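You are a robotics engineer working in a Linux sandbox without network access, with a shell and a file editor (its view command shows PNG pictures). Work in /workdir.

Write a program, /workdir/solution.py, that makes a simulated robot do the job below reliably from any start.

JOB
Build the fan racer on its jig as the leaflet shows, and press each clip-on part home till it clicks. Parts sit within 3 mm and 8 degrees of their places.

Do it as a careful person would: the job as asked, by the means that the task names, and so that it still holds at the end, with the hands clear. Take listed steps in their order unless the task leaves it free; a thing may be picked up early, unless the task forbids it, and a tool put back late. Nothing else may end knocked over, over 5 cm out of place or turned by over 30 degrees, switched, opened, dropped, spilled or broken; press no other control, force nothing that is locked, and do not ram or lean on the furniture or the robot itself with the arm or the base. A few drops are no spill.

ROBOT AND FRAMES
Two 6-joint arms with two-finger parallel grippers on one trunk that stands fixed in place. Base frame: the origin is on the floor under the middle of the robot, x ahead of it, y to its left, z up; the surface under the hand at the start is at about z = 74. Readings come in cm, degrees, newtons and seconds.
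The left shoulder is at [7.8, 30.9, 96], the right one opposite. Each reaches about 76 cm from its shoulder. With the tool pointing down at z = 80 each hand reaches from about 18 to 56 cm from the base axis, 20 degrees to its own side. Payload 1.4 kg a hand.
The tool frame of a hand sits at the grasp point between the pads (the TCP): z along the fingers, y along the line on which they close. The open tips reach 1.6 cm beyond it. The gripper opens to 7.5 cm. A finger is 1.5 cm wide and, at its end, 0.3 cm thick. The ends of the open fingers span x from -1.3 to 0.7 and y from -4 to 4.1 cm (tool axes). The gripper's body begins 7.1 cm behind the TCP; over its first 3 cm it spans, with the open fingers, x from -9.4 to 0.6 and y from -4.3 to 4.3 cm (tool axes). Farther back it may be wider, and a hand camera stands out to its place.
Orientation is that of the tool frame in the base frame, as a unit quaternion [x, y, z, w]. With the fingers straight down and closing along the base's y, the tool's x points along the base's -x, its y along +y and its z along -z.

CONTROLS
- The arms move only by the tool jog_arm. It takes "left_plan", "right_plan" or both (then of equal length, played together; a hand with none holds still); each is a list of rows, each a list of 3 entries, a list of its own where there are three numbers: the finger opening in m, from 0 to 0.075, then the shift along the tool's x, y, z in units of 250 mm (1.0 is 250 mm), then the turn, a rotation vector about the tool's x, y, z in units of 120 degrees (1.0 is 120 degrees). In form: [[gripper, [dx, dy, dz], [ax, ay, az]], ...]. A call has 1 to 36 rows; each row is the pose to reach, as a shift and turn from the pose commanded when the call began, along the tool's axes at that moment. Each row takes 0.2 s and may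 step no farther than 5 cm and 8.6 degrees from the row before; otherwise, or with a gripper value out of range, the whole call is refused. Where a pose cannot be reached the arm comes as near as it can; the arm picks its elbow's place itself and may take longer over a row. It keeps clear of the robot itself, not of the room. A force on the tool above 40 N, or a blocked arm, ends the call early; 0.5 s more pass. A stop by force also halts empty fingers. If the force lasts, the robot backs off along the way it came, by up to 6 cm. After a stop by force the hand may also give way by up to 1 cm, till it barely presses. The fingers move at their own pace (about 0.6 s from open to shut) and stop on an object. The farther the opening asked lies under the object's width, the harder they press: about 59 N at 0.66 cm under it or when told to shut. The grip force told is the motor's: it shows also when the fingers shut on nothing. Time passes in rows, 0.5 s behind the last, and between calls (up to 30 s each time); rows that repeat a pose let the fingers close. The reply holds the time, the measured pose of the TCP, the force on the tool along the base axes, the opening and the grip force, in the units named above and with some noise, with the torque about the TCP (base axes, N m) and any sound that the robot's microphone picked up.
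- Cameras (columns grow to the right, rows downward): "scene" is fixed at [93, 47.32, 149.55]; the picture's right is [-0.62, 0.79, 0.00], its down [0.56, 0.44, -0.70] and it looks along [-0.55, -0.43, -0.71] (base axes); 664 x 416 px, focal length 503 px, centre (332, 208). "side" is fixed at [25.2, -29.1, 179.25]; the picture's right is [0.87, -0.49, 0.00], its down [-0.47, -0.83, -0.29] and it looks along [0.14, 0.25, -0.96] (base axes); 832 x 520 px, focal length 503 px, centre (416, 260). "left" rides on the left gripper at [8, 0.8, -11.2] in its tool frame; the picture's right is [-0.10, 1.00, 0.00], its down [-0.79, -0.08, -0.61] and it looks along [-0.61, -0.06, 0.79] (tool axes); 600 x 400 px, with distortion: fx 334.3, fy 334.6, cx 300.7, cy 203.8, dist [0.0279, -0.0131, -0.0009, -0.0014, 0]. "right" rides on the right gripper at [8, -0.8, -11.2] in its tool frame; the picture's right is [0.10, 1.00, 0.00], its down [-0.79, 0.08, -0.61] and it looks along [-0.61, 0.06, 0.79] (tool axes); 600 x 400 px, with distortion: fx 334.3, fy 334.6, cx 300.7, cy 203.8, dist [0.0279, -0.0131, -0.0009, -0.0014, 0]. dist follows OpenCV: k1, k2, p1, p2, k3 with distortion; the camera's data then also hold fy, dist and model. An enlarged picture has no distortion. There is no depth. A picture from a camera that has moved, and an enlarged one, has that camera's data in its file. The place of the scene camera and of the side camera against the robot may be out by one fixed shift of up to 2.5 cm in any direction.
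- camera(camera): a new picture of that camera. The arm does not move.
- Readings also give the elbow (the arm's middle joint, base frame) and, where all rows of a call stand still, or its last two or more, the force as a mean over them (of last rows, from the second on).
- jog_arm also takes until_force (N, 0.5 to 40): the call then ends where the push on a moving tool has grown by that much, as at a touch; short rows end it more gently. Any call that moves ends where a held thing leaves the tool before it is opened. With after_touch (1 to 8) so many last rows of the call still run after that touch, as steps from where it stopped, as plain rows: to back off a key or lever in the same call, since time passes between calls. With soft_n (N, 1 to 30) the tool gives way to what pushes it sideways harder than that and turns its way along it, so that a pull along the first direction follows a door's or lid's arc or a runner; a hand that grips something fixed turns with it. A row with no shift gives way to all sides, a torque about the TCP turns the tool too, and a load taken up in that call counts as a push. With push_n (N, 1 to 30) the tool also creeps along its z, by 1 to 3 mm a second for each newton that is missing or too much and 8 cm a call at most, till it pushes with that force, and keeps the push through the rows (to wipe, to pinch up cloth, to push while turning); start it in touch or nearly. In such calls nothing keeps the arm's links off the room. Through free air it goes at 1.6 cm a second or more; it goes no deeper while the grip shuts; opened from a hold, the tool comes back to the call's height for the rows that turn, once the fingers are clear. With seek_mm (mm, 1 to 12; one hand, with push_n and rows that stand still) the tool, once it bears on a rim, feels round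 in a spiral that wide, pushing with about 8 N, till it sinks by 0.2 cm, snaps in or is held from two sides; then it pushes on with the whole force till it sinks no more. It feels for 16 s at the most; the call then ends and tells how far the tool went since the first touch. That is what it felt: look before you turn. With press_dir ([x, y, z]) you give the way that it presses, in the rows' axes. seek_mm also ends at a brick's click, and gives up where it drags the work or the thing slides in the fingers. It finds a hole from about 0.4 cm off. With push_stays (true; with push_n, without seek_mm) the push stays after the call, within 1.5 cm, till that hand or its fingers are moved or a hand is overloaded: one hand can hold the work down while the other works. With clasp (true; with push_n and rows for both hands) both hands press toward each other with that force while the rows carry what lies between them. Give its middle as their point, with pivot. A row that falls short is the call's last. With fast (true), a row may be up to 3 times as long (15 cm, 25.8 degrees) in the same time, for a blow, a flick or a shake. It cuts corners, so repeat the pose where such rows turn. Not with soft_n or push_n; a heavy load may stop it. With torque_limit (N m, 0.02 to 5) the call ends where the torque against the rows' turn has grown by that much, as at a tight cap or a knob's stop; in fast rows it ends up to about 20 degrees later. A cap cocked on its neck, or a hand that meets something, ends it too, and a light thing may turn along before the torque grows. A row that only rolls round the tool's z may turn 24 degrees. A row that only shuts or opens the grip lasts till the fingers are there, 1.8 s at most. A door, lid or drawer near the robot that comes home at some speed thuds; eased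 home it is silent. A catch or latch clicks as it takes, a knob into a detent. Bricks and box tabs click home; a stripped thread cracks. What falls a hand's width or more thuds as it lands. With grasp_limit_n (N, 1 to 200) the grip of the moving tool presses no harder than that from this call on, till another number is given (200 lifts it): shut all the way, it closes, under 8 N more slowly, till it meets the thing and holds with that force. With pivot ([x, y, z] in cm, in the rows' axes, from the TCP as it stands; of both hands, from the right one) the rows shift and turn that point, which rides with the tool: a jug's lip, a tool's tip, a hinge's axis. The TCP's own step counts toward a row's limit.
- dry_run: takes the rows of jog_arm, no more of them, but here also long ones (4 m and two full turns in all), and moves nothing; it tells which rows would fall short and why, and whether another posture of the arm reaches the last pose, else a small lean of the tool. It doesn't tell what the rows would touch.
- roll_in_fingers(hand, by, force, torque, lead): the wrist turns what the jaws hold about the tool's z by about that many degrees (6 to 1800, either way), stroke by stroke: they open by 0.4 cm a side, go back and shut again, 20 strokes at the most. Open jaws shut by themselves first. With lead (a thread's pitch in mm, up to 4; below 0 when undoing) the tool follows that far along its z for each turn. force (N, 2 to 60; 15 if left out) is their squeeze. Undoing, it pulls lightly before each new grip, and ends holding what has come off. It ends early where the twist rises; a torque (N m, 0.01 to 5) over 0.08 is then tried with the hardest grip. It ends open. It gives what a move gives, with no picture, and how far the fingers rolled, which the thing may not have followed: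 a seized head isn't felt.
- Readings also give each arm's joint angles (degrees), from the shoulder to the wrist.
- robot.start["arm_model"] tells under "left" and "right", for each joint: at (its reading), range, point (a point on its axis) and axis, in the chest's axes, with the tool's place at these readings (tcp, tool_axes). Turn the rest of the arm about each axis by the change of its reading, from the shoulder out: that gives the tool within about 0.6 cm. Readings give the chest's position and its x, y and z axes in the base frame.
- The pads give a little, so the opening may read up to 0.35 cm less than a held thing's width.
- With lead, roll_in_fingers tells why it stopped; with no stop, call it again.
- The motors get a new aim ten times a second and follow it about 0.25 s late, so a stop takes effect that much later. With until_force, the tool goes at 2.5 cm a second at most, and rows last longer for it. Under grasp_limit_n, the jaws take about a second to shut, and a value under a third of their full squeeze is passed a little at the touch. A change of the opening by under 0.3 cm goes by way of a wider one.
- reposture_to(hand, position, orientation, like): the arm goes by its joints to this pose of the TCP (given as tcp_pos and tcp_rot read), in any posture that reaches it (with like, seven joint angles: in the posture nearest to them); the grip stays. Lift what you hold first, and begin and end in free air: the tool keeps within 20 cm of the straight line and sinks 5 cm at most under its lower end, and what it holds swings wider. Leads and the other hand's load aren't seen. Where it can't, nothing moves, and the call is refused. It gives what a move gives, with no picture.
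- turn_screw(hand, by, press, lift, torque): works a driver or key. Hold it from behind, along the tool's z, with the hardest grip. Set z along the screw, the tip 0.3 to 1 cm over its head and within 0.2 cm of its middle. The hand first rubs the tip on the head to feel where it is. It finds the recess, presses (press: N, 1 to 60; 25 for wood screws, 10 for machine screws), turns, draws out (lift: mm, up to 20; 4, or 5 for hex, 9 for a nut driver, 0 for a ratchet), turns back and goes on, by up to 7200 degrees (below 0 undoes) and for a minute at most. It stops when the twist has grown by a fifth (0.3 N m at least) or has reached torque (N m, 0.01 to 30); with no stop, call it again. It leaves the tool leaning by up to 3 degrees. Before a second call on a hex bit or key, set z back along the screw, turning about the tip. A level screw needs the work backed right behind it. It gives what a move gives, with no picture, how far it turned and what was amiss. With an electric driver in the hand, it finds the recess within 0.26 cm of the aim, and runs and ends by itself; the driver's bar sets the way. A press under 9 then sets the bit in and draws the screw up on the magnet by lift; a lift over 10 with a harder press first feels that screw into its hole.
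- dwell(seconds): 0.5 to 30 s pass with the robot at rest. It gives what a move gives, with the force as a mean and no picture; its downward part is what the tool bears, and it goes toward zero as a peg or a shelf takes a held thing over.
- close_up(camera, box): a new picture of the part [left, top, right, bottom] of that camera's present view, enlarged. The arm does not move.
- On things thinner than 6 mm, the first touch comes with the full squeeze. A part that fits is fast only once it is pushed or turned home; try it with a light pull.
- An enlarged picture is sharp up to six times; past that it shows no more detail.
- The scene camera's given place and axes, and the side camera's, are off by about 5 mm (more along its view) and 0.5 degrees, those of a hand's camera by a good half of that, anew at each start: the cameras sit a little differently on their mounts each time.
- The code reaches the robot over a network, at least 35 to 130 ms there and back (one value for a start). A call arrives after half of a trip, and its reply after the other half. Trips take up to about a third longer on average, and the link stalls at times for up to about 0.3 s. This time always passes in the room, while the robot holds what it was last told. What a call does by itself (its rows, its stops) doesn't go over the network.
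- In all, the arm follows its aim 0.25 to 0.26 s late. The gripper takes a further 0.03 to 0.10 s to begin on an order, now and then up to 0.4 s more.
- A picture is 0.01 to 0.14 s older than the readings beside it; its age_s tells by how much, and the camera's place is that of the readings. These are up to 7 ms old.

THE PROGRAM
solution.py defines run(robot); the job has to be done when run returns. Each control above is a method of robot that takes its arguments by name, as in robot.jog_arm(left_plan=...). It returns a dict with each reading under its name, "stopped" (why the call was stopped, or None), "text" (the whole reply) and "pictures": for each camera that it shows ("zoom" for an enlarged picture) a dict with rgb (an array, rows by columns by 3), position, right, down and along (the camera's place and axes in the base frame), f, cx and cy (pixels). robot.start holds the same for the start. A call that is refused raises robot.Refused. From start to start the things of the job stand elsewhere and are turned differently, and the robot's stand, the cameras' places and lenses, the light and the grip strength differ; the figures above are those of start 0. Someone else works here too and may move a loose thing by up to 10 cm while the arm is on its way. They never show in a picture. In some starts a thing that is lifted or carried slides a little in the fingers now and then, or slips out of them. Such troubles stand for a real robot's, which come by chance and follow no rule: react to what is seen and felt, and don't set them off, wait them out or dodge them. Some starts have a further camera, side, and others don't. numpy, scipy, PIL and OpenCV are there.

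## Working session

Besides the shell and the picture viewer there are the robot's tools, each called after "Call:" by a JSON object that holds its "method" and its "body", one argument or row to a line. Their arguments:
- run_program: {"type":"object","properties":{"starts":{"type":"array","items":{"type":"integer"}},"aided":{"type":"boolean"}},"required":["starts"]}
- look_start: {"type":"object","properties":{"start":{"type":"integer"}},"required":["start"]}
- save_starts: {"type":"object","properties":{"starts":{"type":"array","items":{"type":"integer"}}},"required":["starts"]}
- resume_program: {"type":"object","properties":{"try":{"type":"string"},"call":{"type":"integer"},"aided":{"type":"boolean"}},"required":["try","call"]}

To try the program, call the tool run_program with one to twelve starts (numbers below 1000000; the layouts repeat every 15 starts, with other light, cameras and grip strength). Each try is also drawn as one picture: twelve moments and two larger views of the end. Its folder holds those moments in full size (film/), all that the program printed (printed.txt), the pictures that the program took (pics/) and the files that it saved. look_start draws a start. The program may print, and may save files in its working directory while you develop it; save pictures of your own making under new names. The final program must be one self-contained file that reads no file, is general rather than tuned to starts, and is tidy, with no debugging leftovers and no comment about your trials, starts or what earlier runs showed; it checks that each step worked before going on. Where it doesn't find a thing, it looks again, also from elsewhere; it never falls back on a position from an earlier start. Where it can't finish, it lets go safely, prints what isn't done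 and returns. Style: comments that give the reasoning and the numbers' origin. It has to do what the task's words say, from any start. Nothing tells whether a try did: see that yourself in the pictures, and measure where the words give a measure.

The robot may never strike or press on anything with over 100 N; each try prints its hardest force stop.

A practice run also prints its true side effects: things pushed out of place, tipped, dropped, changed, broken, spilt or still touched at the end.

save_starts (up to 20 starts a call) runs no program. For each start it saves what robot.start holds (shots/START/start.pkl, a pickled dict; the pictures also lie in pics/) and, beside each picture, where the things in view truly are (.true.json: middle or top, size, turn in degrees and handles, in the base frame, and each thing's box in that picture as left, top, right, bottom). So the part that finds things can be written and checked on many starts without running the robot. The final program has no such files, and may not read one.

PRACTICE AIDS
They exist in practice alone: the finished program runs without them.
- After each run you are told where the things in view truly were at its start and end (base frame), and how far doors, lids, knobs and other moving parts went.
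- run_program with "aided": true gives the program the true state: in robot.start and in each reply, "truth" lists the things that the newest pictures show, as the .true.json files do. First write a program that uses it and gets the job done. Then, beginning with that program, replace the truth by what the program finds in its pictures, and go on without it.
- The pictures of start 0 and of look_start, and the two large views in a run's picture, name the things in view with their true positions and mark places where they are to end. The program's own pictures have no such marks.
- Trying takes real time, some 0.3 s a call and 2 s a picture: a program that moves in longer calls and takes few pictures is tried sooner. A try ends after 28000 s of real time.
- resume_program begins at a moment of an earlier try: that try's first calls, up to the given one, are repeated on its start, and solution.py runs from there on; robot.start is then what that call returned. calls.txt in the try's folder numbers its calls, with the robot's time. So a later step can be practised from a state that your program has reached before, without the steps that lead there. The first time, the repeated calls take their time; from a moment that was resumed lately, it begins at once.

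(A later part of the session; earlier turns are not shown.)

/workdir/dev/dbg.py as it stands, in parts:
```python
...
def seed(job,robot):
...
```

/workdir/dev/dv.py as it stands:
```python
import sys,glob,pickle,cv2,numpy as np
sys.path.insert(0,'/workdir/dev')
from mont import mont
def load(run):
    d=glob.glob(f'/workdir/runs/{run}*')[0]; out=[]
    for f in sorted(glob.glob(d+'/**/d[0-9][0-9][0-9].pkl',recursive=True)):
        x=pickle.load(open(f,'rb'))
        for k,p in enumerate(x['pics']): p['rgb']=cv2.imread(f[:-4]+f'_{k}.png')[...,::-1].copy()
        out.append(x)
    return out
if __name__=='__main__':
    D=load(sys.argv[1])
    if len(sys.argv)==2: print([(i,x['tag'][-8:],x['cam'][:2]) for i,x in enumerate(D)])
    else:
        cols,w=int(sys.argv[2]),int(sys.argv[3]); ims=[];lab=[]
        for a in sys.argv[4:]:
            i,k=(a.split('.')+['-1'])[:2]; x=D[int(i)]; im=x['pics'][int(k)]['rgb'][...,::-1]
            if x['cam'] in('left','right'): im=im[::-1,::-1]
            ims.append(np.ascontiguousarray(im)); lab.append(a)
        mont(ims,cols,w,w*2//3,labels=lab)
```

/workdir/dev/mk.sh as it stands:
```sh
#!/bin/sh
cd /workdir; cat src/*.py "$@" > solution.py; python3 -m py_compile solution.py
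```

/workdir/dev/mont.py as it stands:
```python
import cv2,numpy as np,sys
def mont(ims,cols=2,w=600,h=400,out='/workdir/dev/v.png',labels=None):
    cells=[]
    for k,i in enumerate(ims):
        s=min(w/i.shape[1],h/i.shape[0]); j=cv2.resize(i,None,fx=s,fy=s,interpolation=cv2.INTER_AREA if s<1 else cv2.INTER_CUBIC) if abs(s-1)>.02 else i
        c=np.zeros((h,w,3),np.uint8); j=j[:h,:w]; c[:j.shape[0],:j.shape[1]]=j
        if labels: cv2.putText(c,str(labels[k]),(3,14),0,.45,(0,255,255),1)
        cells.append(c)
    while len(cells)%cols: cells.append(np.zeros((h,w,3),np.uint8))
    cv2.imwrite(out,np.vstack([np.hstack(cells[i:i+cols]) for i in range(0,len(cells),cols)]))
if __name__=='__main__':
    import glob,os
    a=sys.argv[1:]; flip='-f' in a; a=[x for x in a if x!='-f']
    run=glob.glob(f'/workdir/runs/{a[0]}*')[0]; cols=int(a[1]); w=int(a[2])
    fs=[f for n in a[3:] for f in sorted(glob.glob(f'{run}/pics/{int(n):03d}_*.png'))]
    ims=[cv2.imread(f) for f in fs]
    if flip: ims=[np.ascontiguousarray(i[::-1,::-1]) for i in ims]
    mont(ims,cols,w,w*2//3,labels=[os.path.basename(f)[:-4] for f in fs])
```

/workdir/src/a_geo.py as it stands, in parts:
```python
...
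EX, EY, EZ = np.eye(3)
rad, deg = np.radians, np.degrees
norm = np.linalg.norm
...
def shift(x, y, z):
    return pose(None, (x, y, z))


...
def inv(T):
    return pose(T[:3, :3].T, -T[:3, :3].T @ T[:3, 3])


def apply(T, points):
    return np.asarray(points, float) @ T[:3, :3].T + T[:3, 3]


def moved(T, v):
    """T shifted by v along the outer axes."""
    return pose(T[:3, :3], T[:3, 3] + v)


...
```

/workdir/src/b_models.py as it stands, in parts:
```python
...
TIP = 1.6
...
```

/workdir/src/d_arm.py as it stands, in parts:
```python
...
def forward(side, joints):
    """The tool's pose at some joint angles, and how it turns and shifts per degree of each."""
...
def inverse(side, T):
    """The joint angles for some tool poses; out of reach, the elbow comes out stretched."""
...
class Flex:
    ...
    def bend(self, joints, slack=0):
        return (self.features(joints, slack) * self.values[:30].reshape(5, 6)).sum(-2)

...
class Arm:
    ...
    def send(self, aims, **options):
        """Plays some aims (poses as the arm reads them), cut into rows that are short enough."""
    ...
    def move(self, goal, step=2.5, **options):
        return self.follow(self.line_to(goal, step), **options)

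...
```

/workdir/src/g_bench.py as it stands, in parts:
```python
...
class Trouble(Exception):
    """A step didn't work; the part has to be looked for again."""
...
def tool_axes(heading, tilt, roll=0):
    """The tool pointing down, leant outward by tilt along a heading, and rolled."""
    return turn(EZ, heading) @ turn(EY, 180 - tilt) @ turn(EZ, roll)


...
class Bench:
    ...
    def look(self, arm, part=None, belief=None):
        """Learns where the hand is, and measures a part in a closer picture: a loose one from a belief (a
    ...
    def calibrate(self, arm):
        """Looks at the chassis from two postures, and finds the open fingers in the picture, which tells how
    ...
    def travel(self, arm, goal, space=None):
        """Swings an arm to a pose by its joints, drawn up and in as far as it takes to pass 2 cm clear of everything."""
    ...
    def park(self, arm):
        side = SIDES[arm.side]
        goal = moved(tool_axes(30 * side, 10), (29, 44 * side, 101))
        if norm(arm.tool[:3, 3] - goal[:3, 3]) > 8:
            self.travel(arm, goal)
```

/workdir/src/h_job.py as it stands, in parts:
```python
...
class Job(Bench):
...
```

View /workdir/dev/v.png

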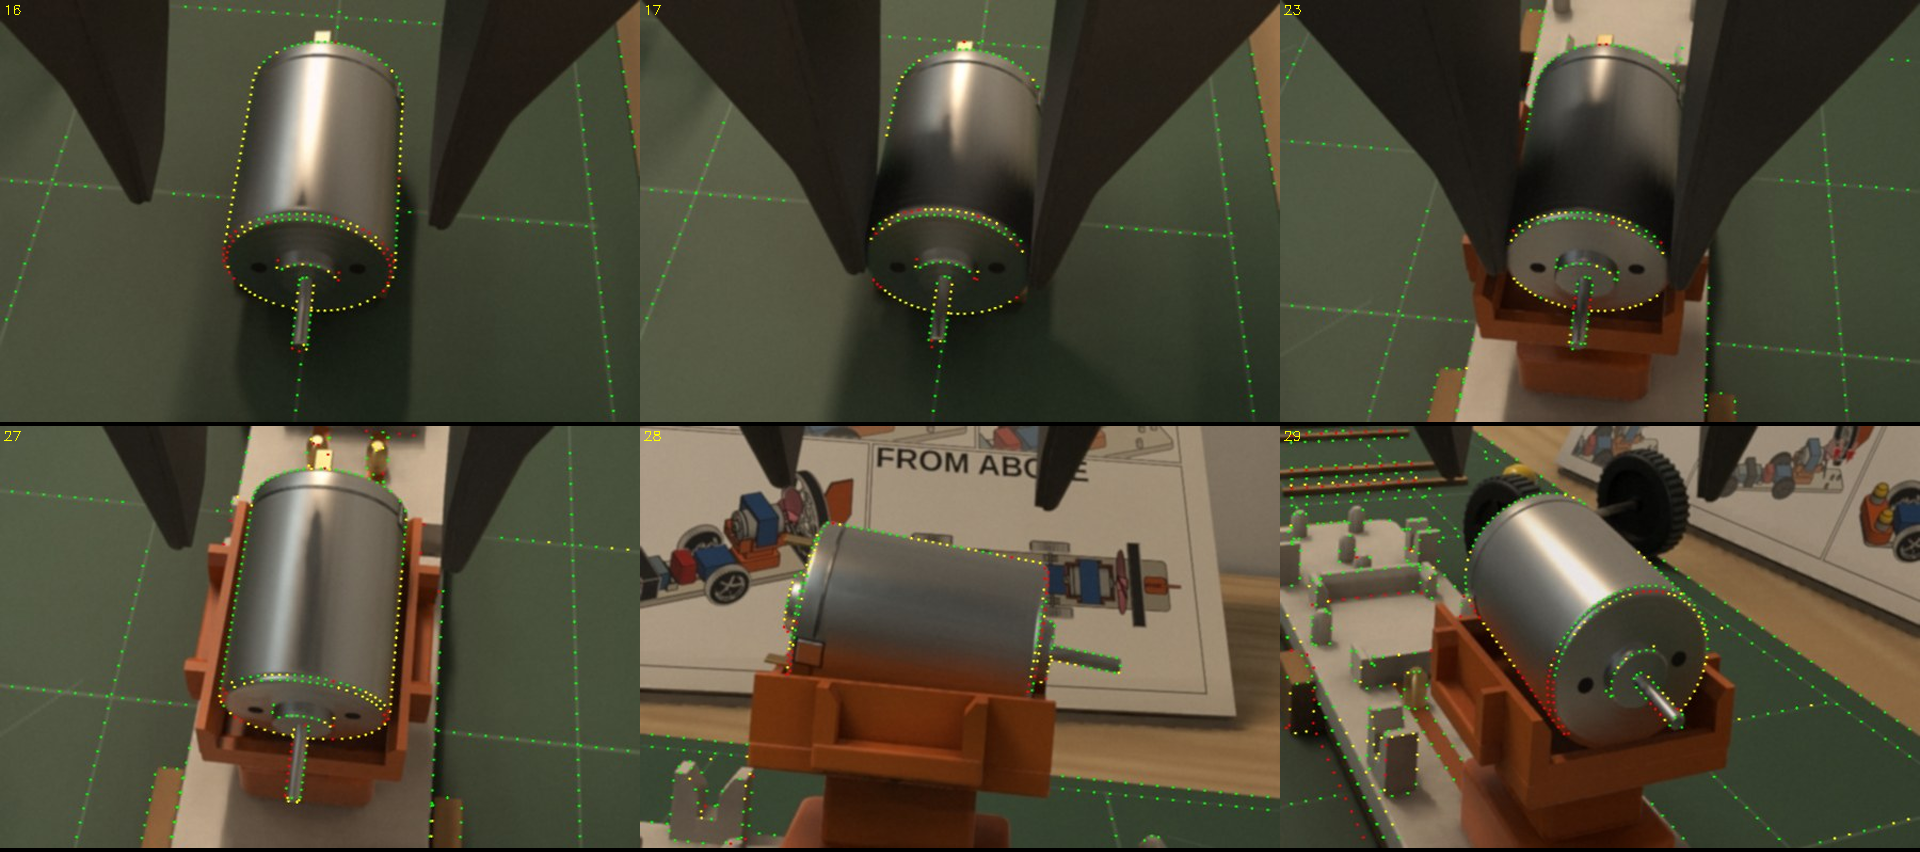

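```bash
cd /workdir && cat runs/015_start9/printed.txt | head -40; wc -l runs/015_start9/calls.txt; cut -c1-200 runs/015_start9/calls.txt | tail -62; python3 -c "
import json
for t in json.load(open('shots/8/pics/000_scene.true.json')) if 1 else []: print(t)
" 2>&1 | cut -c1-330 | head -30
```

```text
: 0.0
right_grasp_force: 45.6
right_joint angles: [28.1, 40.2, 0.0, 100.6, 35.2, 91.5, 32.6]
right_elbow: [22.78, -21.0, 116.21]
right joints allow a turn about the tool's z of: [80.0, -160.0]
chest position: [-0.03, 0.01, 95.99]
chest axes: [[1.0, 0.0, 0.0002], [0.0, 1.0, 0.0], [-0.0002, 0.0, 1.0]]
aim kept? 0.0,-0.1,-0.0° -0.03,0.01,-2.33
Traceback (most recent call last):
  File "solution.py", line 1594, in run
    stiff(job,arm)
    ~~~~~^^^^^^^^^
  File "solution.py", line 1582, in stiff
    for v in ((.5,0),(0,0),(-.5,0),(0,0),(0,.5),(0,0),(0,-.5),(0,0)): go((*v,-d))
                                                                      ~~^^^^^^^^^
  File "solution.py", line 1578, in go
    r=arm.send([moved(A,np.array(v,float))]*2); log.append((k,v,inverse(arm.side,arm.aim) if arm.aim is not None else None,arm.joints.copy(),r['right_wrist_force'],r['right_torque'])); return r
  File "solution.py", line 925, in send
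    step = gap(aim, last)
  File "solution.py", line 69, in gap
    return np.r_[logr(A[:3, :3] @ B[:3, :3].T), A[:3, 3] - B[:3, 3]]
                                  ~^^^^^^^^
TypeError: 'NoneType' object is not subscriptable
67 runs/015_start9/calls.txt
6 10.6 s close_up
7 12.8 s jog_arm
8 12.9 s close_up
9 13.1 s close_up
10 15.7 s jog_arm
11 15.7 s close_up
12 17.4 s jog_arm
13 18.4 s jog_arm
14 19.4 s jog_arm
15 20.4 s jog_arm
16 21.4 s jog_arm
17 22.3 s jog_arm
18 23.3 s jog_arm
19 24.3 s jog_arm
20 25.3 s jog_arm
21 26.3 s jog_arm
22 27.2 s jog_arm
23 28.2 s jog_arm
24 29.2 s jog_arm
25 30.2 s jog_arm
26 31.2 s jog_arm
27 32.1 s jog_arm
28 33.1 s jog_arm
29 34.1 s jog_arm
30 35.1 s jog_arm
31 36.1 s jog_arm
32 37.0 s jog_arm
33 38.0 s jog_arm
34 39.0 s jog_arm
35 40.0 s jog_arm
36 41.0 s jog_arm
37 42.0 s jog_arm
38 42.9 s jog_arm
39 43.9 s jog_arm
40 44.9 s jog_arm
41 45.9 s jog_arm
42 46.9 s jog_arm
43 47.8 s jog_arm
44 48.8 s jog_arm
45 52.4 s jog_arm
46 54.0 s dwell
47 55.6 s jog_arm
48 56.5 s reposture_to
49 58.6 s jog_arm
50 58.7 s close_up
51 60.5 s jog_arm
52 61.5 s jog_arm
53 62.5 s jog_arm
54 63.5 s jog_arm
55 64.4 s jog_arm
56 65.4 s jog_arm
57 66.4 s jog_arm
58 67.4 s jog_arm
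59 68.4 s jog_arm
60 69.3 s jog_arm
61 70.3 s jog_arm
62 71.3 s jog_arm
63 72.3 s jog_arm
64 73.3 s jog_arm
65 74.3 s jog_arm
66 75.2 s jog_arm
67 76.5 s jog_arm
time_s
things
```

```bash
cd /workdir && cat > dev/x5.py <<'EOF'
def stiff(job,arm,log):
    arm.opening=0; s=arm.side
    for k,(p,h,t,roll) in enumerate((((-7,-6),0,5,0),((-7,-8),10,25,0),((-6,-10),60,22,-50),((-8,-12),-30,20,70))):
        T=moved(tool_axes(h,t,roll),apply(job.mat,(*p,0)))@shift(0,0,-TIP); T=moved(T,.6*np.sin(rad(t))*EZ)
        job.travel(arm,moved(T,5*EZ)); job.look(arm); arm.move(moved(T,.3*EZ)); A=arm.aim.copy()
        def go(v):
            aim=moved(A,np.array(v,float)); r=arm.send([aim]*3); log.append((k,v,inverse(s,aim),arm.joints.copy(),r[s+'_wrist_force'],r[s+'_torque'],r['stopped'],arm.flex.bend(arm.joints)))
            if r['stopped']: raise Trouble(r['stopped'])
            return r
        try:
            for d in np.arange(0,3.1,.3):
                r=go((0,0,-d))
                if norm(r[s+'_wrist_force'])>17: break
            for v in ((.5,0),(0,0),(-.5,0),(0,0),(0,.6),(0,0),(0,-.6),(0,0)): go((*v,-d))
            for e in np.arange(d,-.6,-.5): go((0,0,-e))
        except Trouble as e: print(k,e)
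        arm.move(moved(T,5*EZ))
def run(robot):
    job=Job(robot); seed(job,robot); log=[]
    for arm in job.arms[::-1]: job.park(arm)
    arm=job.arms[1]; job.calibrate(arm); job.arms=[arm]
    try: stiff(job,arm,log)
    finally: pickle.dump(log,open('log.pkl','wb'))
EOF
dev/mk.sh dev/dbg.py dev/x5.py; python3 - <<'EOF'
import json,pickle
for s in (9,8,2):
    d=json.load(open(f'shots/{s}/pics/000_scene.true.json'))
    print(s,[(t['name'],[round(v) for v in t['centre'][:2]]) for t in d['things']])
print([t for t in d['things'] if 'motor' in t['name']])
EOF
```

```text
9 [('racer wheel set', [58, 8]), ('racer wheel set', [47, 34]), ('racer battery', [35, -10]), ('racer motor', [56, -36]), ('axle keeper', [28, 32]), ('axle keeper', [59, -12]), ('bumper', [31, 11]), ('marker lamp', [53, 21]), ('marker lamp', [57, 29]), ('battery strap', [30, 3]), ('power jumper', [40, -32]), ('motor pylon', [59, -28]), ('motor clamp', [50, -20]), ('pink propeller', [46, -35]), ('fan guard', [45, -27]), ('tail fin', [31, -20])]
8 [('racer wheel set', [31, 32]), ('racer wheel set', [58, 10]), ('racer battery', [42, 9]), ('racer motor', [56, -31]), ('axle keeper', [39, 39]), ('axle keeper', [33, 14]), ('bumper', [47, 38]), ('marker lamp', [58, 17]), ('marker lamp', [40, 27]), ('battery strap', [35, -22]), ('power jumper', [41, -7]), ('motor pylon', [33, -36]), ('motor clamp', [40, -17]), ('pink propeller', [46, -30]), ('fan guard', [45, -22]), ('tail fin', [32, -10])]
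2 [('racer wheel set', [38, 40]), ('racer wheel set', [53, 38]), ('racer battery', [32, -19]), ('racer motor', [56, -31]), ('axle keeper', [39, 30]), ('axle keeper', [44, 32]), ('bumper', [28, 16]), ('marker lamp', [44, 38]), ('marker lamp', [31, 9]), ('battery strap', [43, 5]), ('power jumper', [58, -4]), ('motor pylon', [59, 4]), ('motor clamp', [32, -1]), ('pink propeller', [46, -30]), ('fan guard', [45, -22]), ('tail fin', [60, -34])]
[{'name': 'racer motor', 'centre': [55.5, -30.8, 76.6], 'size': [2.7, 2.7, 5.7], 'yaw': -180.0, 'tilt': 90, 'foot_top_z': [75.2, 77.9], 'box': [263, 129, 274, 144]}, {'name': 'motor pylon', 'centre': [58.9, 3.6, 77.2], 'size': [4.5, 4.2, 4.0], 'yaw': 97.0, 'tilt': 0, 'foot_top_z': [75.2, 79.2], 'box': [229, 204, 248, 229]}, {'name': 'motor clamp', 'centre': [32.4, -1.4, 76.7], 'size': [1.8, 4.2, 3.0], 'yaw': 43.0, 'tilt': 0, 'foot_top_z': [75.2, 78.2], 'box': [342, 194, 359, 214]}]
```

Call:
{"method": "run_program", "body": {
  "starts": [2,17],
  "aided": true
}}

```text
start 2: the program ran to its end; ended at 154 s after 121 calls; force stops 0; side effects: none; picture: runs/016_start2/film.png
truly, at the start (base frame, cm): racer wheel set middle [38.0, 39.9, 76.6], turned 179.0 degrees; racer wheel set middle [53.2, 38.2, 76.6], turned 127.0 degrees; racer battery middle [31.7, -19.3, 76.0], turned -121.0 degrees; racer motor middle [55.5, -30.8, 76.6], turned -180.0 degrees; axle keeper middle [38.8, 30.0, 75.9], turned -76.0 degrees; axle keeper middle [43.8, 32.2, 75.9], turned 29.0 degrees; bumper middle [27.5, 15.8, 75.0], turned -10.0 degrees; marker lamp middle [44.3, 37.9, 74.9], turned -167.0 degrees; marker lamp middle [31.1, 8.9, 76.1], turned -170.0 degrees; battery strap middle [43.1, 5.4, 76.3], turned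 155.0 degrees; power jumper middle [57.8, -4.3, 76.2], turned 67.0 degrees; motor pylon middle [58.9, 3.6, 77.2], turned 97.0 degrees; motor clamp middle [32.4, -1.4, 76.7], turned 43.0 degrees; pink propeller middle [46.2, -30.0, 76.7], turned -90.0 degrees; fan guard middle [45.0, -22.0, 79.4], turned -90.0 degrees; tail fin middle [60.1, -34.3, 78.9], turned -92.0 degrees
truly, at the end (base frame, cm): racer wheel set middle [38.0, 40.0, 76.6], turned 179.0 degrees; racer wheel set middle [53.2, 38.2, 76.6], turned 127.0 degrees; racer battery middle [31.7, -19.3, 76.0], turned -121.0 degrees; racer motor middle [55.5, -30.8, 76.6], turned -180.0 degrees; axle keeper middle [38.8, 30.0, 75.9], turned -76.0 degrees; axle keeper middle [43.8, 32.2, 75.9], turned 29.0 degrees; bumper middle [27.5, 15.8, 75.0], turned -10.0 degrees; marker lamp middle [44.3, 37.9, 74.9], turned -167.0 degrees; marker lamp middle [31.1, 8.9, 76.1], turned -170.0 degrees; battery strap middle [43.1, 5.4, 76.3], turned 155.0 degrees; power jumper middle [57.8, -4.3, 76.2], turned 67.0 degrees; motor pylon middle [58.9, 3.6, 77.2], turned 97.0 degrees; motor clamp middle [32.4, -1.4, 76.7], turned 43.0 degrees; pink propeller middle [46.2, -30.0, 76.7], turned -90.0 degrees; fan guard middle [45.0, -22.0, 79.4], turned -90.0 degrees; tail fin middle [60.1, -34.2, 78.9], turned -92.0 degrees

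start 17: the program ran to its end; ended at 155 s after 116 calls; force stops 0; side effects: none; picture: runs/016_start17/film.png
truly, at the start (base frame, cm): racer wheel set middle [38.0, 40.0, 76.6], turned 179.0 degrees; racer wheel set middle [53.2, 38.2, 76.6], turned 127.0 degrees; racer battery middle [31.7, -19.3, 76.0], turned -121.0 degrees; racer motor middle [55.5, -30.8, 76.6], turned -180.0 degrees; axle keeper middle [38.8, 30.0, 75.9], turned -76.0 degrees; axle keeper middle [43.8, 32.2, 75.9], turned 29.0 degrees; bumper middle [27.5, 15.9, 75.0], turned -10.0 degrees; marker lamp middle [44.3, 37.9, 74.9], turned -167.0 degrees; marker lamp middle [31.1, 8.9, 76.1], turned -170.0 degrees; battery strap middle [43.1, 5.4, 76.3], turned 155.0 degrees; power jumper middle [57.8, -4.3, 76.2], turned 67.0 degrees; motor pylon middle [58.9, 3.6, 77.2], turned 97.0 degrees; motor clamp middle [32.4, -1.4, 76.7], turned 43.0 degrees; pink propeller middle [46.2, -30.0, 76.7], turned -90.0 degrees; fan guard middle [45.0, -22.0, 79.4], turned -90.0 degrees; tail fin middle [60.1, -34.3, 78.9], turned -92.0 degrees
truly, at the end (base frame, cm): racer wheel set middle [38.0, 40.0, 76.6], turned 179.0 degrees; racer wheel set middle [53.2, 38.2, 76.6], turned 127.0 degrees; racer battery middle [31.8, -19.3, 76.0], turned -121.0 degrees; racer motor middle [55.6, -30.8, 76.6], turned -180.0 degrees; axle keeper middle [38.8, 30.0, 75.9], turned -76.0 degrees; axle keeper middle [43.8, 32.2, 75.9], turned 29.0 degrees; bumper middle [27.5, 15.9, 75.0], turned -10.0 degrees; marker lamp middle [44.3, 37.9, 74.9], turned -167.0 degrees; marker lamp middle [31.1, 8.9, 76.1], turned -170.0 degrees; battery strap middle [43.1, 5.4, 76.3], turned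 155.0 degrees; power jumper middle [57.9, -4.2, 76.2], turned 67.0 degrees; motor pylon middle [58.9, 3.7, 77.2], turned 97.0 degrees; motor clamp middle [32.5, -1.4, 76.7], turned 43.0 degrees; pink propeller middle [46.3, -30.0, 76.7], turned -90.0 degrees; fan guard middle [45.1, -22.0, 79.4], turned -90.0 degrees; tail fin middle [60.1, -34.2, 78.9], turned -92.0 degrees
```

```bash
cd /workdir && cat dev/lib.py | head -20; cat > dev/t18.py <<'EOF'
exec(open('/workdir/dev/lib.py').read())
import pickle
np.set_printoptions(suppress=True,precision=2,linewidth=170)
for run in ('016_start2','016_start17'):
    log=pickle.load(open(f'/workdir/runs/{run}/log.pkl','rb')); X=[];Y=[]
    for k,v,aim,q,F,M,st,b in log:
        T,rates=forward('right',q); J=deg(rates); J[3:]/=100
        tau=-J.T@np.r_[M,F]
        if run.endswith('t2') and k in (0,2): print(k,np.array(v,float),'err',aim-q,'tau',tau,'F',np.array(F),np.array(M),(T@shift(0,0,TIP))[:3,3])
        X.append(rad(aim-q));Y.append(tau)
    X,Y=np.array(X),np.array(Y)
    for j in range(6):
        A=np.c_[X[:,j],np.ones(len(X))]; c=np.linalg.lstsq(A,Y[:,j],rcond=None)[0]; print(run,j,c,np.std(A@c-Y[:,j]).round(3),np.ptp(deg(X[:,j])).round(2))
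EOF
python3 dev/t18.py
```

```text
import os
os.environ['OMP_NUM_THREADS']=os.environ['OPENBLAS_NUM_THREADS']='1'
import sys,pickle,json,glob
sys.path.insert(0,'/workdir/dev')
for f in sorted(glob.glob('/workdir/src/*.py')): exec(compile(open(f).read(),f,'exec'))
from dv import load
from mont import mont
np.set_printoptions(suppress=True,precision=3,linewidth=170)
def meas(r,side): return pose(Rotation.from_quat(r[side+'_tcp_rot']).as_matrix(),r[side+'_tcp_pos'])
def draw(view,fit,scale=1,flip=None,crop=None):
    im=np.clip(view.rgb[...,::-1],0,255).astype(np.uint8)
    if scale!=1: im=cv2.resize(im,None,fx=scale,fy=scale,interpolation=cv2.INTER_CUBIC)
    im=np.ascontiguousarray(im)
    for m in (fit.marks if fit else []):
        if m.view is view:
            px=view.pixels(apply(m.thing.node.T,m.points))*scale
            for p,a in zip(px,m.agreed):
                c=(0,255,0) if a>.4 else (0,255,255) if a>.1 else (0,0,255)
                cv2.circle(im,tuple(np.round((p-.5)*8).astype(int)),5 if scale<1.5 else 8,c,-1,cv2.LINE_AA,3)
    if crop is not None:
0 [ 0.  0. -0.] err [ 0.05  0.93  0.04 -0.17  0.3   0.01] tau [ 0.08  0.24  0.12 -0.04  0.02 -0.02] F [ 0.1 -0.1  0.7] [-0.02  0.02 -0.02] [38.14 -6.18 75.51]
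0 [ 0.   0.  -0.3] err [ 0.1   1.07  0.13 -0.4   0.3   0.06] tau [-0.01  1.31  0.28 -0.41 -0.08  0.04] F [-1.1 -0.8  4.1] [ 0.01 -0.01  0.01] [38.17 -6.2  75.34]
0 [ 0.   0.  -0.6] err [ 0.09  1.41  0.25 -0.87  0.3   0.05] tau [ 0.28  1.37  0.72 -0.07  0.08 -0.01] F [ 0.5 -0.4  3.6] [-0.06  0.   -0.03] [38.17 -6.19 75.33]
0 [ 0.   0.  -0.9] err [ 0.09  1.77  0.35 -1.33  0.3   0.05] tau [ 0.19  2.14  0.92 -0.27 -0.    0.02] F [-0.2 -0.7  5.9] [-0.03 -0.03 -0.01] [38.17 -6.19 75.32]
0 [ 0.   0.  -1.2] err [ 0.07  2.13  0.43 -1.76  0.3   0.03] tau [ 0.35  2.25  0.52 -0.69  0.05  0.06] F [-1.3 -2.   7. ] [-0.02 -0.03 -0.02] [38.16 -6.18 75.3 ]
0 [ 0.   0.  -1.5] err [ 0.07  2.5   0.51 -2.22  0.3   0.03] tau [ 0.07  2.64  0.84 -0.63 -0.12  0.08] F [-1.2 -1.2  7.9] [-0.01  0.03  0.03] [38.16 -6.18 75.29]
0 [ 0.   0.  -1.8] err [ 0.06  2.87  0.61 -2.69  0.3   0.02] tau [ 0.31  3.06  1.12 -0.6  -0.04  0.03] F [-0.7 -1.4  8.9] [-0.04  0.04 -0.03] [38.16 -6.17 75.29]
0 [ 0.   0.  -2.1] err [ 0.07  3.17  0.8  -3.26  0.24 -0.09] tau [ 0.51  3.99  1.47 -0.75 -0.01  0.05] F [-0.8 -2.1 11.5] [-0.02  0.01 -0.03] [38.14 -6.16 75.27]
0 [ 0.   0.  -2.4] err [ 0.11  3.6   0.76 -3.59  0.14  0.07] tau [ 0.42  4.05  1.22 -1.01 -0.04  0.11] F [-1.7 -2.6 12.2] [-0.03  0.01  0.01] [38.14 -6.17 75.26]
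0 [ 0.   0.  -2.7] err [ 0.1   3.96  0.82 -4.02  0.14  0.06] tau [ 0.16  4.33  1.22 -1.2  -0.19  0.06] F [-2.4 -2.2 13.3] [-0.06  0.07 -0.03] [38.14 -6.16 75.24]
0 [ 0.  0. -3.] err [ 0.09  4.3   0.93 -4.56  0.08  0.16] tau [ 0.13  5.12  1.56 -1.27 -0.27  0.11] F [-2.6 -2.4 15.4] [0.   0.05 0.02] [38.11 -6.16 75.22]
0 [ 0.5  0.  -3. ] err [-0.03  4.06  1.09 -5.38 -0.22  0.15] tau [ 0.35  4.66  1.26 -1.32 -0.15  0.11] F [-2.5 -2.9 14.2] [ 0.    0.02 -0.01] [38.21 -6.21 75.2 ]
0 [ 0.  0. -3.] err [ 0.13  3.58  2.18 -5.73 -0.2   0.42] tau [ 0.87  5.81  2.95 -0.43 -0.02  0.05] F [ 1.6 -1.5 15.4] [-0.04  0.13 -0.01] [38.13 -6.09 75.22]
0 [-0.5  0.  -3. ] err [ 0.47  3.72  2.12 -4.88 -0.17  0.77] tau [ 0.53  5.97  2.76 -0.66 -0.1   0.07] F [ 0.3 -1.5 16.4] [-0.09  0.1   0.02] [38.11 -6.09 75.22]
0 [ 0.  0. -3.] err [ 0.15  4.1   1.24 -4.74 -0.25  0.44] tau [ 0.54  4.66  1.24 -1.31  0.    0.17] F [-2.3 -3.5 14.3] [-0.05 -0.01  0.03] [38.12 -6.09 75.21]
0 [ 0.   0.6 -3. ] err [ 0.74  4.16  0.99 -5.11 -0.23  1.03] tau [ 0.68  4.97  1.29 -1.46  0.    0.18] F [-2.3 -3.9 15.3] [-0.04  0.04  0.02] [38.11 -6.05 75.21]
0 [ 0.  0. -3.] err [ 0.12  3.82  1.77 -5.3  -0.18  0.41] tau [ 0.03  5.61  2.56 -0.67 -0.3   0.04] F [-0.4 -0.5 15.4] [-0.07  0.09  0.03] [38.13 -6.09 75.22]
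0 [ 0.  -0.6 -3. ] err [-0.14  3.76  1.92 -4.81 -0.46 -0.08] tau [ 0.27  5.71  2.72 -0.59 -0.2   0.01] F [ 0.2 -0.7 15.6] [-0.12  0.11  0.  ] [38.24 -6.26 75.2 ]
0 [ 0.  0. -3.] err [ 0.33  4.19  1.02 -4.52 -0.61  0.61] tau [ 0.21  4.78  1.4  -1.25 -0.15  0.15] F [-2.4 -2.6 14.5] [-0.07  0.02  0.05] [38.12 -6.12 75.2 ]
0 [ 0.  0. -3.] err [ 0.33  4.2   1.02 -4.53 -0.61  0.61] tau [ 0.66  5.29  1.8  -1.15  0.02  0.15] F [-1.4 -3.2 15.6] [-0.08  0.01  0.03] [38.12 -6.12 75.21]
0 [ 0.   0.  -2.5] err [ 0.31  3.63  0.83 -3.67 -0.55  0.6 ] tau [ 0.71  4.25  1.53 -0.85  0.05  0.11] F [-0.6 -2.7 12.4] [-0.05  0.05  0.01] [38.13 -6.12 75.23]
0 [ 0.  0. -2.] err [ 0.35  2.92  0.86 -3.09 -0.61  0.63] tau [ 0.44  3.02  0.74 -0.91  0.01  0.14] F [-1.5 -2.6  9.4] [-0.02  0.02  0.04] [38.13 -6.13 75.25]
0 [ 0.   0.  -1.5] err [ 0.31  2.39  0.61 -2.21 -0.55  0.6 ] tau [ 0.41  3.29  1.33 -0.52 -0.02  0.09] F [-0.3 -1.6  9.3] [-0.01  0.01  0.03] [38.13 -6.12 75.28]
0 [ 0.  0. -1.] err [ 0.31  1.78  0.48 -1.46 -0.54  0.48] tau [ 0.33  2.26  0.84 -0.41 -0.01  0.1 ] F [-0.3 -1.4  6.5] [0.02 0.02 0.05] [38.13 -6.11 75.3 ]
0 [ 0.   0.  -0.5] err [ 0.27  1.13  0.41 -0.82 -0.45  0.44] tau [ 0.4   1.5   0.51 -0.32  0.06  0.08] F [-0.1 -1.4  4.4] [0.02 0.02 0.02] [38.13 -6.12 75.32]
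0 [ 0.  0. -0.] err [ 0.3   0.56  0.22 -0.06 -0.45  0.47] tau [ 0.43  0.23 -0.34 -0.42  0.12  0.09] F [-0.7 -1.9  1.4] [0.04 0.02 0.01] [38.14 -6.14 75.35]
0 [0.  0.  0.5] err [ 0.23  0.09 -0.17  0.45 -0.53  0.39] tau [-0.03  0.13 -0.04 -0.09 -0.01  0.06] F [-0.3 -0.3  0.5] [ 0.02 -0.01  0.05] [37.92 -6.18 75.39]
2 [ 0.  0. -0.] err [-0.11  0.57  0.21 -0.06  0.15  0.07] tau [-0.03  0.48  0.67  0.33 -0.01  0.05] F [1.  0.7 0.7] [0.   0.01 0.  ] [39.17 -9.86 75.37]
2 [ 0.   0.  -0.3] err [-0.02  1.02  0.13 -0.23  0.03  0.12] tau [0.34 1.33 1.02 0.33 0.16 0.07] F [ 1.  -0.5  3.5] [-0.01  0.06  0.02] [39.22 -9.86 75.31]
2 [ 0.   0.  -0.6] err [ 0.05  1.5   0.11 -0.43  0.06  0.01] tau [ 0.12  1.29  0.16 -0.24  0.08 -0.04] F [-1.7 -1.4  4.9] [-0.03  0.07  0.01] [39.3  -9.87 75.28]
2 [ 0.   0.  -0.9] err [-0.06  1.9   0.26 -0.68  0.17  0.14] tau [-0.19  1.55  0.57 -0.01 -0.07 -0.03] F [-1.5 -0.3  5.1] [ 0.    0.05 -0.01] [39.43 -9.75 75.27]
2 [ 0.   0.  -1.2] err [-0.03  2.36  0.14 -0.54  0.1   0.05] tau [ 0.41  2.64  0.69 -0.17  0.26 -0.04] F [-2.4 -2.6  9.1] [-0.03  0.03 -0.02] [39.55 -9.67 75.23]
2 [ 0.   0.  -1.5] err [-0.04  2.73  0.29 -0.54  0.13  0.09] tau [ 0.29  3.03  0.93 -0.1   0.22 -0.01] F [-2.6 -2.4 10.2] [-0.04  0.05  0.  ] [39.77 -9.53 75.24]
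2 [ 0.   0.  -1.8] err [-0.01  3.05  0.37 -0.42  0.16 -0.  ] tau [-0.02  3.41  1.02 -0.09  0.12 -0.02] F [-3.5 -2.  11.4] [-0.06  0.02 -0.01] [40.   -9.42 75.2 ]
2 [ 0.   0.  -2.1] err [-0.05  3.44  0.39 -0.26  0.3   0.02] tau [ 0.08  3.82  0.85 -0.26  0.17 -0.03] F [-4.6 -3.  13.2] [-0.05  0.03  0.01] [40.21 -9.31 75.19]
2 [ 0.   0.  -2.4] err [ 0.01  3.82  0.53 -0.26  0.3   0.06] tau [ 0.21  4.21  0.98 -0.24  0.22 -0.03] F [-4.8 -3.5 14.4] [-0.04  0.05  0.01] [40.46 -9.2  75.2 ]
2 [ 0.   0.  -2.7] err [-0.06  4.12  0.5   0.32  0.48 -0.03] tau [-0.22  5.1   1.52 -0.02  0.11  0.03] F [-5.5 -2.7 16.7] [-0.08  0.02  0.03] [40.76 -9.03 75.18]
2 [ 0.5  0.  -2.7] err [-0.3   4.2   0.15  0.68  0.66 -0.35] tau [-0.15  5.19  1.32 -0.16  0.13 -0.02] F [-6.2 -3.2 17.2] [-0.06  0.02  0.  ] [41.11 -9.   75.16]
2 [ 0.   0.  -2.7] err [-0.09  3.63  1.16  0.53  0.55  0.08] tau [0.25 5.11 2.38 0.55 0.27 0.13] F [-2.4 -2.2 15. ] [-0.04  0.01  0.02] [41.12 -8.8  75.19]
2 [-0.5  0.  -2.7] err [0.09 3.26 1.36 1.46 0.86 0.55] tau [-0.14  4.94  1.96  0.35  0.15  0.08] F [-3.8 -1.9 15.2] [-0.08  0.04  0.01] [41.11 -8.75 75.16]
2 [ 0.   0.  -2.7] err [-0.17  3.84  0.19  2.12  0.95  0.13] tau [0.3  4.73 1.36 0.05 0.32 0.02] F [-4.7 -3.6 15.3] [-0.03 -0.02 -0.01] [41.17 -8.86 75.16]
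2 [ 0.   0.6 -2.7] err [0.3  3.83 0.36 1.57 1.12 0.49] tau [ 0.58  4.1   0.66 -0.31  0.45 -0.02] F [-5.1 -4.7 14.1] [-0.05 -0.01  0.  ] [41.29 -8.61 75.18]
2 [ 0.   0.  -2.7] err [-0.26  3.4   1.08  1.46  1.4  -0.2 ] tau [-0.08  4.91  2.05  0.4   0.2   0.04] F [-3.5 -1.7 14.8] [-0.08  0.01 -0.05] [41.4  -8.81 75.15]
2 [ 0.  -0.6 -2.7] err [-0.79  3.21  1.24  2.01  0.94 -0.11] tau [-0.27  5.33  2.29  0.52  0.12  0.08] F [-3.9 -1.4 15.9] [-0.09 -0.03 -0.04] [41.39 -8.84 75.16]
2 [ 0.   0.  -2.7] err [-0.07  3.6   0.58  2.09  0.64  0.58] tau [-0.22  4.65  1.62  0.25  0.09  0.04] F [-4.5 -2.  14.4] [-0.02 -0.05 -0.01] [41.35 -8.72 75.18]
2 [ 0.   0.  -2.7] err [-0.07  3.6   0.58  2.09  0.64  0.58] tau [-0.14  4.6   1.22  0.01  0.12  0.05] F [-5.4 -2.9 14.9] [-0.02 -0.05  0.04] [41.35 -8.72 75.18]
2 [ 0.   0.  -2.2] err [-0.04  2.69  0.52  3.06  0.63  0.6 ] tau [-0.14  3.83  1.28  0.16  0.12  0.03] F [-3.8 -1.8 12. ] [-0.05 -0.04 -0.02] [41.36 -8.73 75.2 ]
2 [ 0.   0.  -1.7] err [-0.06  1.84  0.45  3.93  0.53  0.57] tau [-0.2   2.08  0.86  0.22 -0.02  0.04] F [-1.8 -0.5  6.1] [ 0.03 -0.06  0.  ] [41.33 -8.7  75.24]
2 [ 0.   0.  -1.2] err [0.   0.94 0.47 4.69 0.55 0.64] tau [-0.05  1.68  1.27  0.55  0.06  0.09] F [0.3 0.4 3.9] [ 0.   -0.1  -0.03] [41.36 -8.74 75.27]
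2 [ 0.   0.  -0.7] err [-0.05  0.33  0.36  4.68  0.63  0.65] tau [0.19 1.28 1.2  0.56 0.12 0.1 ] F [1.2 0.2 2.6] [ 0.02 -0.07 -0.01] [41.08 -8.9  75.3 ]
2 [ 0.   0.  -0.2] err [-0.07 -0.03  0.21  3.61  0.56  0.71] tau [-0.24  0.7   1.1   0.57 -0.05  0.12] F [1.5 1.6 0.7] [-0.03 -0.05  0.  ] [40.47 -9.24 75.32]
2 [0.  0.  0.3] err [-0.07 -0.37  0.04  2.31  0.5   0.56] tau [0.2  0.17 0.63 0.41 0.14 0.1 ] F [ 1.7  0.4 -0.6] [-0.01 -0.09  0.  ] [39.76 -9.67 75.32]
016_start2 0 [11.24  0.03] 0.3 1.91
016_start2 1 [65.98  0.28] 0.59 4.72
016_start2 2 [50.18  0.59] 0.427 2.57
016_start2 3 [ 8.66 -0.13] 0.28 10.71
016_start2 4 [3.3  0.04] 0.119 3.76
016_start2 5 [-0.28  0.06] 0.054 13.98
016_start17 0 [21.33 -0.05] 0.314 1.98
016_start17 1 [73.9   0.03] 0.575 4.73
016_start17 2 [64.21  0.22] 0.342 3.11
016_start17 3 [ 8.31 -0.15] 0.274 8.63
016_start17 4 [2.17 0.01] 0.121 3.24
016_start17 5 [0.17 0.03] 0.065 14.76
```

```bash
cd /workdir && sed -i 's/k in (0,2)/k in (1,3) and (v[0]==v[1]==0)/' dev/t18.py && python3 dev/t18.py | head -44; cat runs/016_start2/printed.txt
```

```text
1 [ 0.  0. -0.] err [-0.12  0.54  0.64 -0.61  0.25  0.07] tau [ 0.13  0.65  0.46  0.13  0.04 -0.03] F [ 0.3 -0.1  1.7] [ 0.02  0.02 -0.03] [38.27 -8.13 75.48]
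1 [ 0.   0.  -0.3] err [-0.1   0.82  0.75 -0.98  0.24  0.08] tau [ 0.19  1.08  0.53 -0.    0.09 -0.02] F [-0.1 -0.5  3.4] [-0.04  0.08 -0.05] [38.29 -8.13 75.36]
1 [ 0.   0.  -0.6] err [-0.18  1.29  0.85 -1.58  0.27  0.01] tau [-0.05  1.61  0.25 -0.36  0.04  0.05] F [-2.1 -1.3  5.9] [-0.05  0.05  0.  ] [38.26 -8.09 75.35]
1 [ 0.   0.  -0.9] err [-0.15  1.75  0.97 -2.14  0.26  0.04] tau [-0.07  3.12  1.22 -0.13  0.03  0.02] F [-2.1 -1.2 10. ] [-0.02  0.06 -0.01] [38.28 -8.1  75.33]
1 [ 0.   0.  -1.2] err [-0.14  2.22  1.07 -2.72  0.26  0.05] tau [-0.29  3.75  1.6  -0.06 -0.03 -0.01] F [-2.5 -0.7 11.8] [-0.05  0.06 -0.03] [38.29 -8.1  75.32]
1 [ 0.   0.  -1.5] err [-0.14  2.68  1.04 -2.89  0.27  0.07] tau [ 0.37  3.79  1.23 -0.32  0.25  0.11] F [-2.5 -2.9 12.6] [-0.04  0.08  0.01] [38.35 -8.05 75.28]
1 [ 0.   0.  -1.8] err [-0.16  3.21  1.1  -3.37  0.33  0.06] tau [-0.12  4.11  1.39 -0.32  0.06  0.04] F [-3.4 -1.9 13.6] [-0.06  0.09 -0.02] [38.38 -8.03 75.29]
1 [ 0.   0.  -2.1] err [-0.23  3.69  1.12 -3.76  0.39  0.15] tau [-0.17  4.51  0.79 -0.87  0.07  0.09] F [-5.8 -3.4 16.2] [-0.08  0.1  -0.02] [38.41 -7.99 75.28]
1 [ 0.   0.  -2.1] err [-0.25  3.34  1.76 -3.95  0.38  0.48] tau [-0.26  5.51  2.5   0.05  0.02  0.04] F [-2.9 -1.2 16.9] [-0.06  0.11  0.01] [38.63 -7.84 75.3 ]
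1 [ 0.   0.  -2.1] err [-0.22  3.78  0.57 -2.29  0.5   0.4 ] tau [ 0.08  4.27  0.74 -0.72  0.17  0.14] F [-5.2 -3.9 15.1] [-0.02  0.03  0.03] [38.65 -7.89 75.27]
1 [ 0.   0.  -2.1] err [-0.38  3.28  1.61 -3.2   0.92  0.17] tau [-0.13  5.13  2.23  0.01  0.13  0.03] F [-2.9 -1.5 15.8] [-0.08  0.06 -0.03] [38.83 -7.77 75.28]
1 [ 0.   0.  -2.1] err [-0.21  3.59  0.88 -2.2   0.35  0.39] tau [-0.51  4.07  0.58 -0.78 -0.11  0.06] F [-6.2 -2.7 14.6] [-0.02  0.06  0.01] [38.79 -7.73 75.28]
1 [ 0.   0.  -2.1] err [-0.2   3.57  0.91 -2.21  0.35  0.4 ] tau [ 0.16  4.32  1.02 -0.53  0.19  0.12] F [-4.4 -3.6 14.7] [-0.01  0.03  0.02] [38.8  -7.73 75.28]
1 [ 0.   0.  -1.6] err [-0.24  2.7   0.93 -1.45  0.29  0.47] tau [ 0.16  3.68  0.77 -0.53  0.19  0.12] F [-4.  -3.3 12.7] [-0.03  0.01  0.02] [38.78 -7.7  75.3 ]
1 [ 0.   0.  -1.1] err [-0.22  1.94  0.7  -0.36  0.35  0.39] tau [-0.45  2.55  0.75 -0.2  -0.1   0.04] F [-3.  -0.8  8.4] [-0.01 -0.01  0.04] [38.8  -7.72 75.33]
1 [ 0.   0.  -0.6] err [-0.2   1.16  0.54  0.58  0.35  0.4 ] tau [ 0.05  1.97  0.7  -0.08  0.1   0.07] F [-1.4 -1.2  6.3] [-0.03 -0.01  0.03] [38.8  -7.73 75.36]
1 [ 0.   0.  -0.1] err [-0.2   0.37  0.37  1.54  0.35  0.4 ] tau [-0.01  1.05  0.62  0.16  0.02  0.04] F [-0.1 -0.2  2.8] [ 0.03 -0.04  0.05] [38.8  -7.73 75.38]
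1 [0.  0.  0.4] err [-0.19 -0.38  0.28  1.99  0.28  0.36] tau [0.08 0.28 0.37 0.19 0.05 0.04] F [0.7 0.1 0.4] [ 0.   -0.02  0.04] [38.68 -7.8  75.4 ]
3 [ 0.  0. -0.] err [ 0.54  0.89 -0.05  0.98 -2.12 13.57] tau [0.09 1.14 0.84 0.23 0.06 0.01] F [ 0.5 -0.2  3.4] [-0.01  0.05  0.06] [ 36.43 -11.91  75.14]
3 [ 0.   0.  -0.3] err [ 0.55  1.47 -0.1   0.8  -2.09 13.45] tau [-0.32  0.99  0.56  0.09 -0.17  0.01] F [-0.7  0.6  3.3] [0.   0.06 0.01] [ 36.53 -11.86  75.14]
3 [ 0.   0.  -0.6] err [ 0.53  1.88  0.16  0.24 -2.1  13.37] tau [-0.39  2.08  0.83 -0.   -0.17  0.01] F [-2.1  0.   7.4] [-0.01  0.04  0.  ] [ 36.62 -11.79  75.13]
3 [ 0.   0.  -0.9] err [ 0.49  2.43  0.13 -0.04 -2.05 13.37] tau [-0.48  2.77  0.93 -0.1  -0.21  0.06] F [-3.2 -0.5 10.1] [0.01 0.04 0.04] [ 36.68 -11.75  75.11]
3 [ 0.   0.  -1.2] err [ 0.5   2.92  0.24 -0.38 -2.01 13.41] tau [-0.19  2.6   0.71 -0.2  -0.04  0.04] F [-3.1 -1.3  9.8] [-0.03  0.03  0.01] [ 36.79 -11.7   75.1 ]
3 [ 0.   0.  -1.5] err [ 0.46  3.37  0.34 -0.68 -1.95 13.42] tau [-0.09  3.44  1.11 -0.14  0.    0.02] F [-3.4 -1.8 12.6] [-0.02  0.05  0.01] [ 36.9  -11.62  75.07]
3 [ 0.   0.  -1.8] err [ 0.52  3.83  0.3  -0.39 -2.03 13.48] tau [-0.26  4.07  1.31 -0.11 -0.09  0.01] F [-4.3 -1.8 14.7] [0.01 0.03 0.01] [ 37.14 -11.48  75.06]
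3 [ 0.   0.  -2.1] err [ 0.49  4.19  0.39 -0.38 -2.02 13.34] tau [-0.15  5.21  1.68 -0.08 -0.05 -0.  ] F [-5.2 -2.8 18.6] [0.06 0.03 0.03] [ 37.34 -11.35  75.02]
3 [ 0.   0.  -2.1] err [ 0.56  3.8   0.86  0.07 -1.93 13.42] tau [-0.17  4.42  1.56  0.03 -0.04 -0.01] F [-4.1 -2.  15.4] [0.02 0.03 0.02] [ 37.73 -11.19  75.03]
3 [ 0.   0.  -2.1] err [ 0.4   3.92  0.22  1.08 -1.86 12.76] tau [-0.28  4.2   0.54 -0.51 -0.09  0.07] F [-6.8 -3.3 16.3] [ 0.05 -0.01  0.02] [ 37.72 -11.12  74.99]
3 [ 0.   0.  -2.1] err [ 0.47  3.77  0.61  0.89 -1.77 12.84] tau [-0.21  4.46  1.76  0.19 -0.09 -0.1 ] F [-3.8 -1.5 15.1] [ 0.05  0.03 -0.04] [ 37.89 -11.1   75.03]
3 [ 0.   0.  -2.1] err [ 0.57  3.79  0.38  1.41 -2.27 13.33] tau [-0.09  4.08  1.   -0.19 -0.04  0.05] F [-4.9 -2.9 14.9] [0.06 0.02 0.06] [ 37.85 -10.99  75.  ]
3 [ 0.   0.  -2.1] err [ 0.57  3.79  0.38  1.41 -2.27 13.33] tau [ 0.14  4.4   1.49  0.06  0.06 -0.07] F [-3.9 -2.8 15.3] [ 0.06  0.01 -0.01] [ 37.85 -10.99  75.  ]
3 [ 0.   0.  -1.6] err [ 0.55  2.87  0.15  2.73 -2.19 13.42] tau [ 0.29  3.68  1.09 -0.02  0.11 -0.07] F [-3.5 -3.  13. ] [ 0.08 -0.01 -0.02] [ 37.87 -10.99  75.02]
3 [ 0.   0.  -1.1] err [ 0.51  1.95  0.03  3.7  -2.27 13.2 ] tau [-0.24  2.28  0.79  0.05 -0.09  0.01] F [-2.4 -0.8  7.9] [ 0.02 -0.01  0.03] [ 37.83 -10.96  75.05]
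3 [ 0.   0.  -0.6] err [ 0.59  1.02  0.08  4.48 -2.25 13.27] tau [-0.11  1.11  0.63  0.22 -0.04 -0.  ] F [-0.5 -0.1  3.2] [ 0.06 -0.07  0.05] [ 37.88 -10.99  75.11]
3 [ 0.   0.  -0.1] err [ 0.66  0.24 -0.15  4.98 -2.36 13.18] tau [ 0.1   1.44  1.47  0.68  0.04 -0.13] F [1.5 0.6 3. ] [ 0.06 -0.07  0.  ] [ 37.68 -11.14  75.11]
3 [0.  0.  0.4] err [ 0.54 -0.27 -0.11  3.73 -2.25 12.85] tau [-0.01  0.64  0.74  0.36  0.01 -0.01] F [0.9 0.4 1.2] [ 0.03 -0.04  0.06] [ 37.09 -11.47  75.17]
016_start2 0 [11.24  0.03] 0.3 1.91
016_start2 1 [65.98  0.28] 0.59 4.72
016_start2 2 [50.18  0.59] 0.427 2.57
016_start2 3 [ 8.66 -0.13] 0.28 10.71
016_start2 4 [3.3  0.04] 0.119 3.76
016_start2 5 [-0.28  0.06] 0.054 13.98
016_start17 0 [21.33 -0.05] 0.314 1.98
016_start17 1 [73.9   0.03] 0.575 4.73
```

```bash
cd /workdir && cat > dev/t18.py <<'EOF'
exec(open('/workdir/dev/lib.py').read())
import pickle
np.set_printoptions(suppress=True,precision=2,linewidth=170)
X=[];Y=[];Js=[];W=[]
for run in ('016_start2','016_start17'):
    log=pickle.load(open(f'/workdir/runs/{run}/log.pkl','rb'))
    for k,v,aim,q,F,M,st,b in log:
        if k==3: continue
        T,rates=forward('right',q); J=deg(rates); J[3:]/=100
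        X.append(rad(aim-q));Y.append(-J.T@np.r_[M,F]); Js.append(J); W.append(np.r_[M,F])
X,Y,Js,W=map(np.array,(X,Y,Js,W))
for j in range(6):
    A=np.c_[X[:,j],np.ones(len(X))]; c=np.linalg.lstsq(A,Y[:,j],rcond=None)[0]; print(j,c,np.std(A@c-Y[:,j]).round(3),np.ptp(deg(X[:,j])).round(2))
# GLS in wrench space
G=np.array([-np.linalg.inv(J.T)*x for J,x in zip(Js,X)]); sig=np.array([.02]*3+[.5]*3)
A=(G/sig[:,None]).reshape(-1,6); b=(W/sig).ravel(); k=np.linalg.lstsq(A,b,rcond=None)[0]; print('k',k,np.sqrt(np.diag(np.linalg.inv(A.T@A))),(G@k-W).std(0),(G@k-W).mean(0))
EOF
python3 dev/t18.py
```

```text
0 [52.87  0.09] 0.227 1.62
1 [71.3   0.17] 0.58 4.79
2 [66.21  0.21] 0.367 2.44
3 [ 9.3  -0.09] 0.279 10.42
4 [6.74 0.01] 0.116 2.01
5 [6.08 0.02] 0.054 1.67
k [ 8.62 19.02 16.25  3.76  3.43  4.  ] [1.02 0.12 0.16 0.04 0.24 0.24] [0.12 0.17 0.03 1.9  0.92 4.24] [ 0.04 -0.07 -0.    1.58  1.25 -8.18]
```

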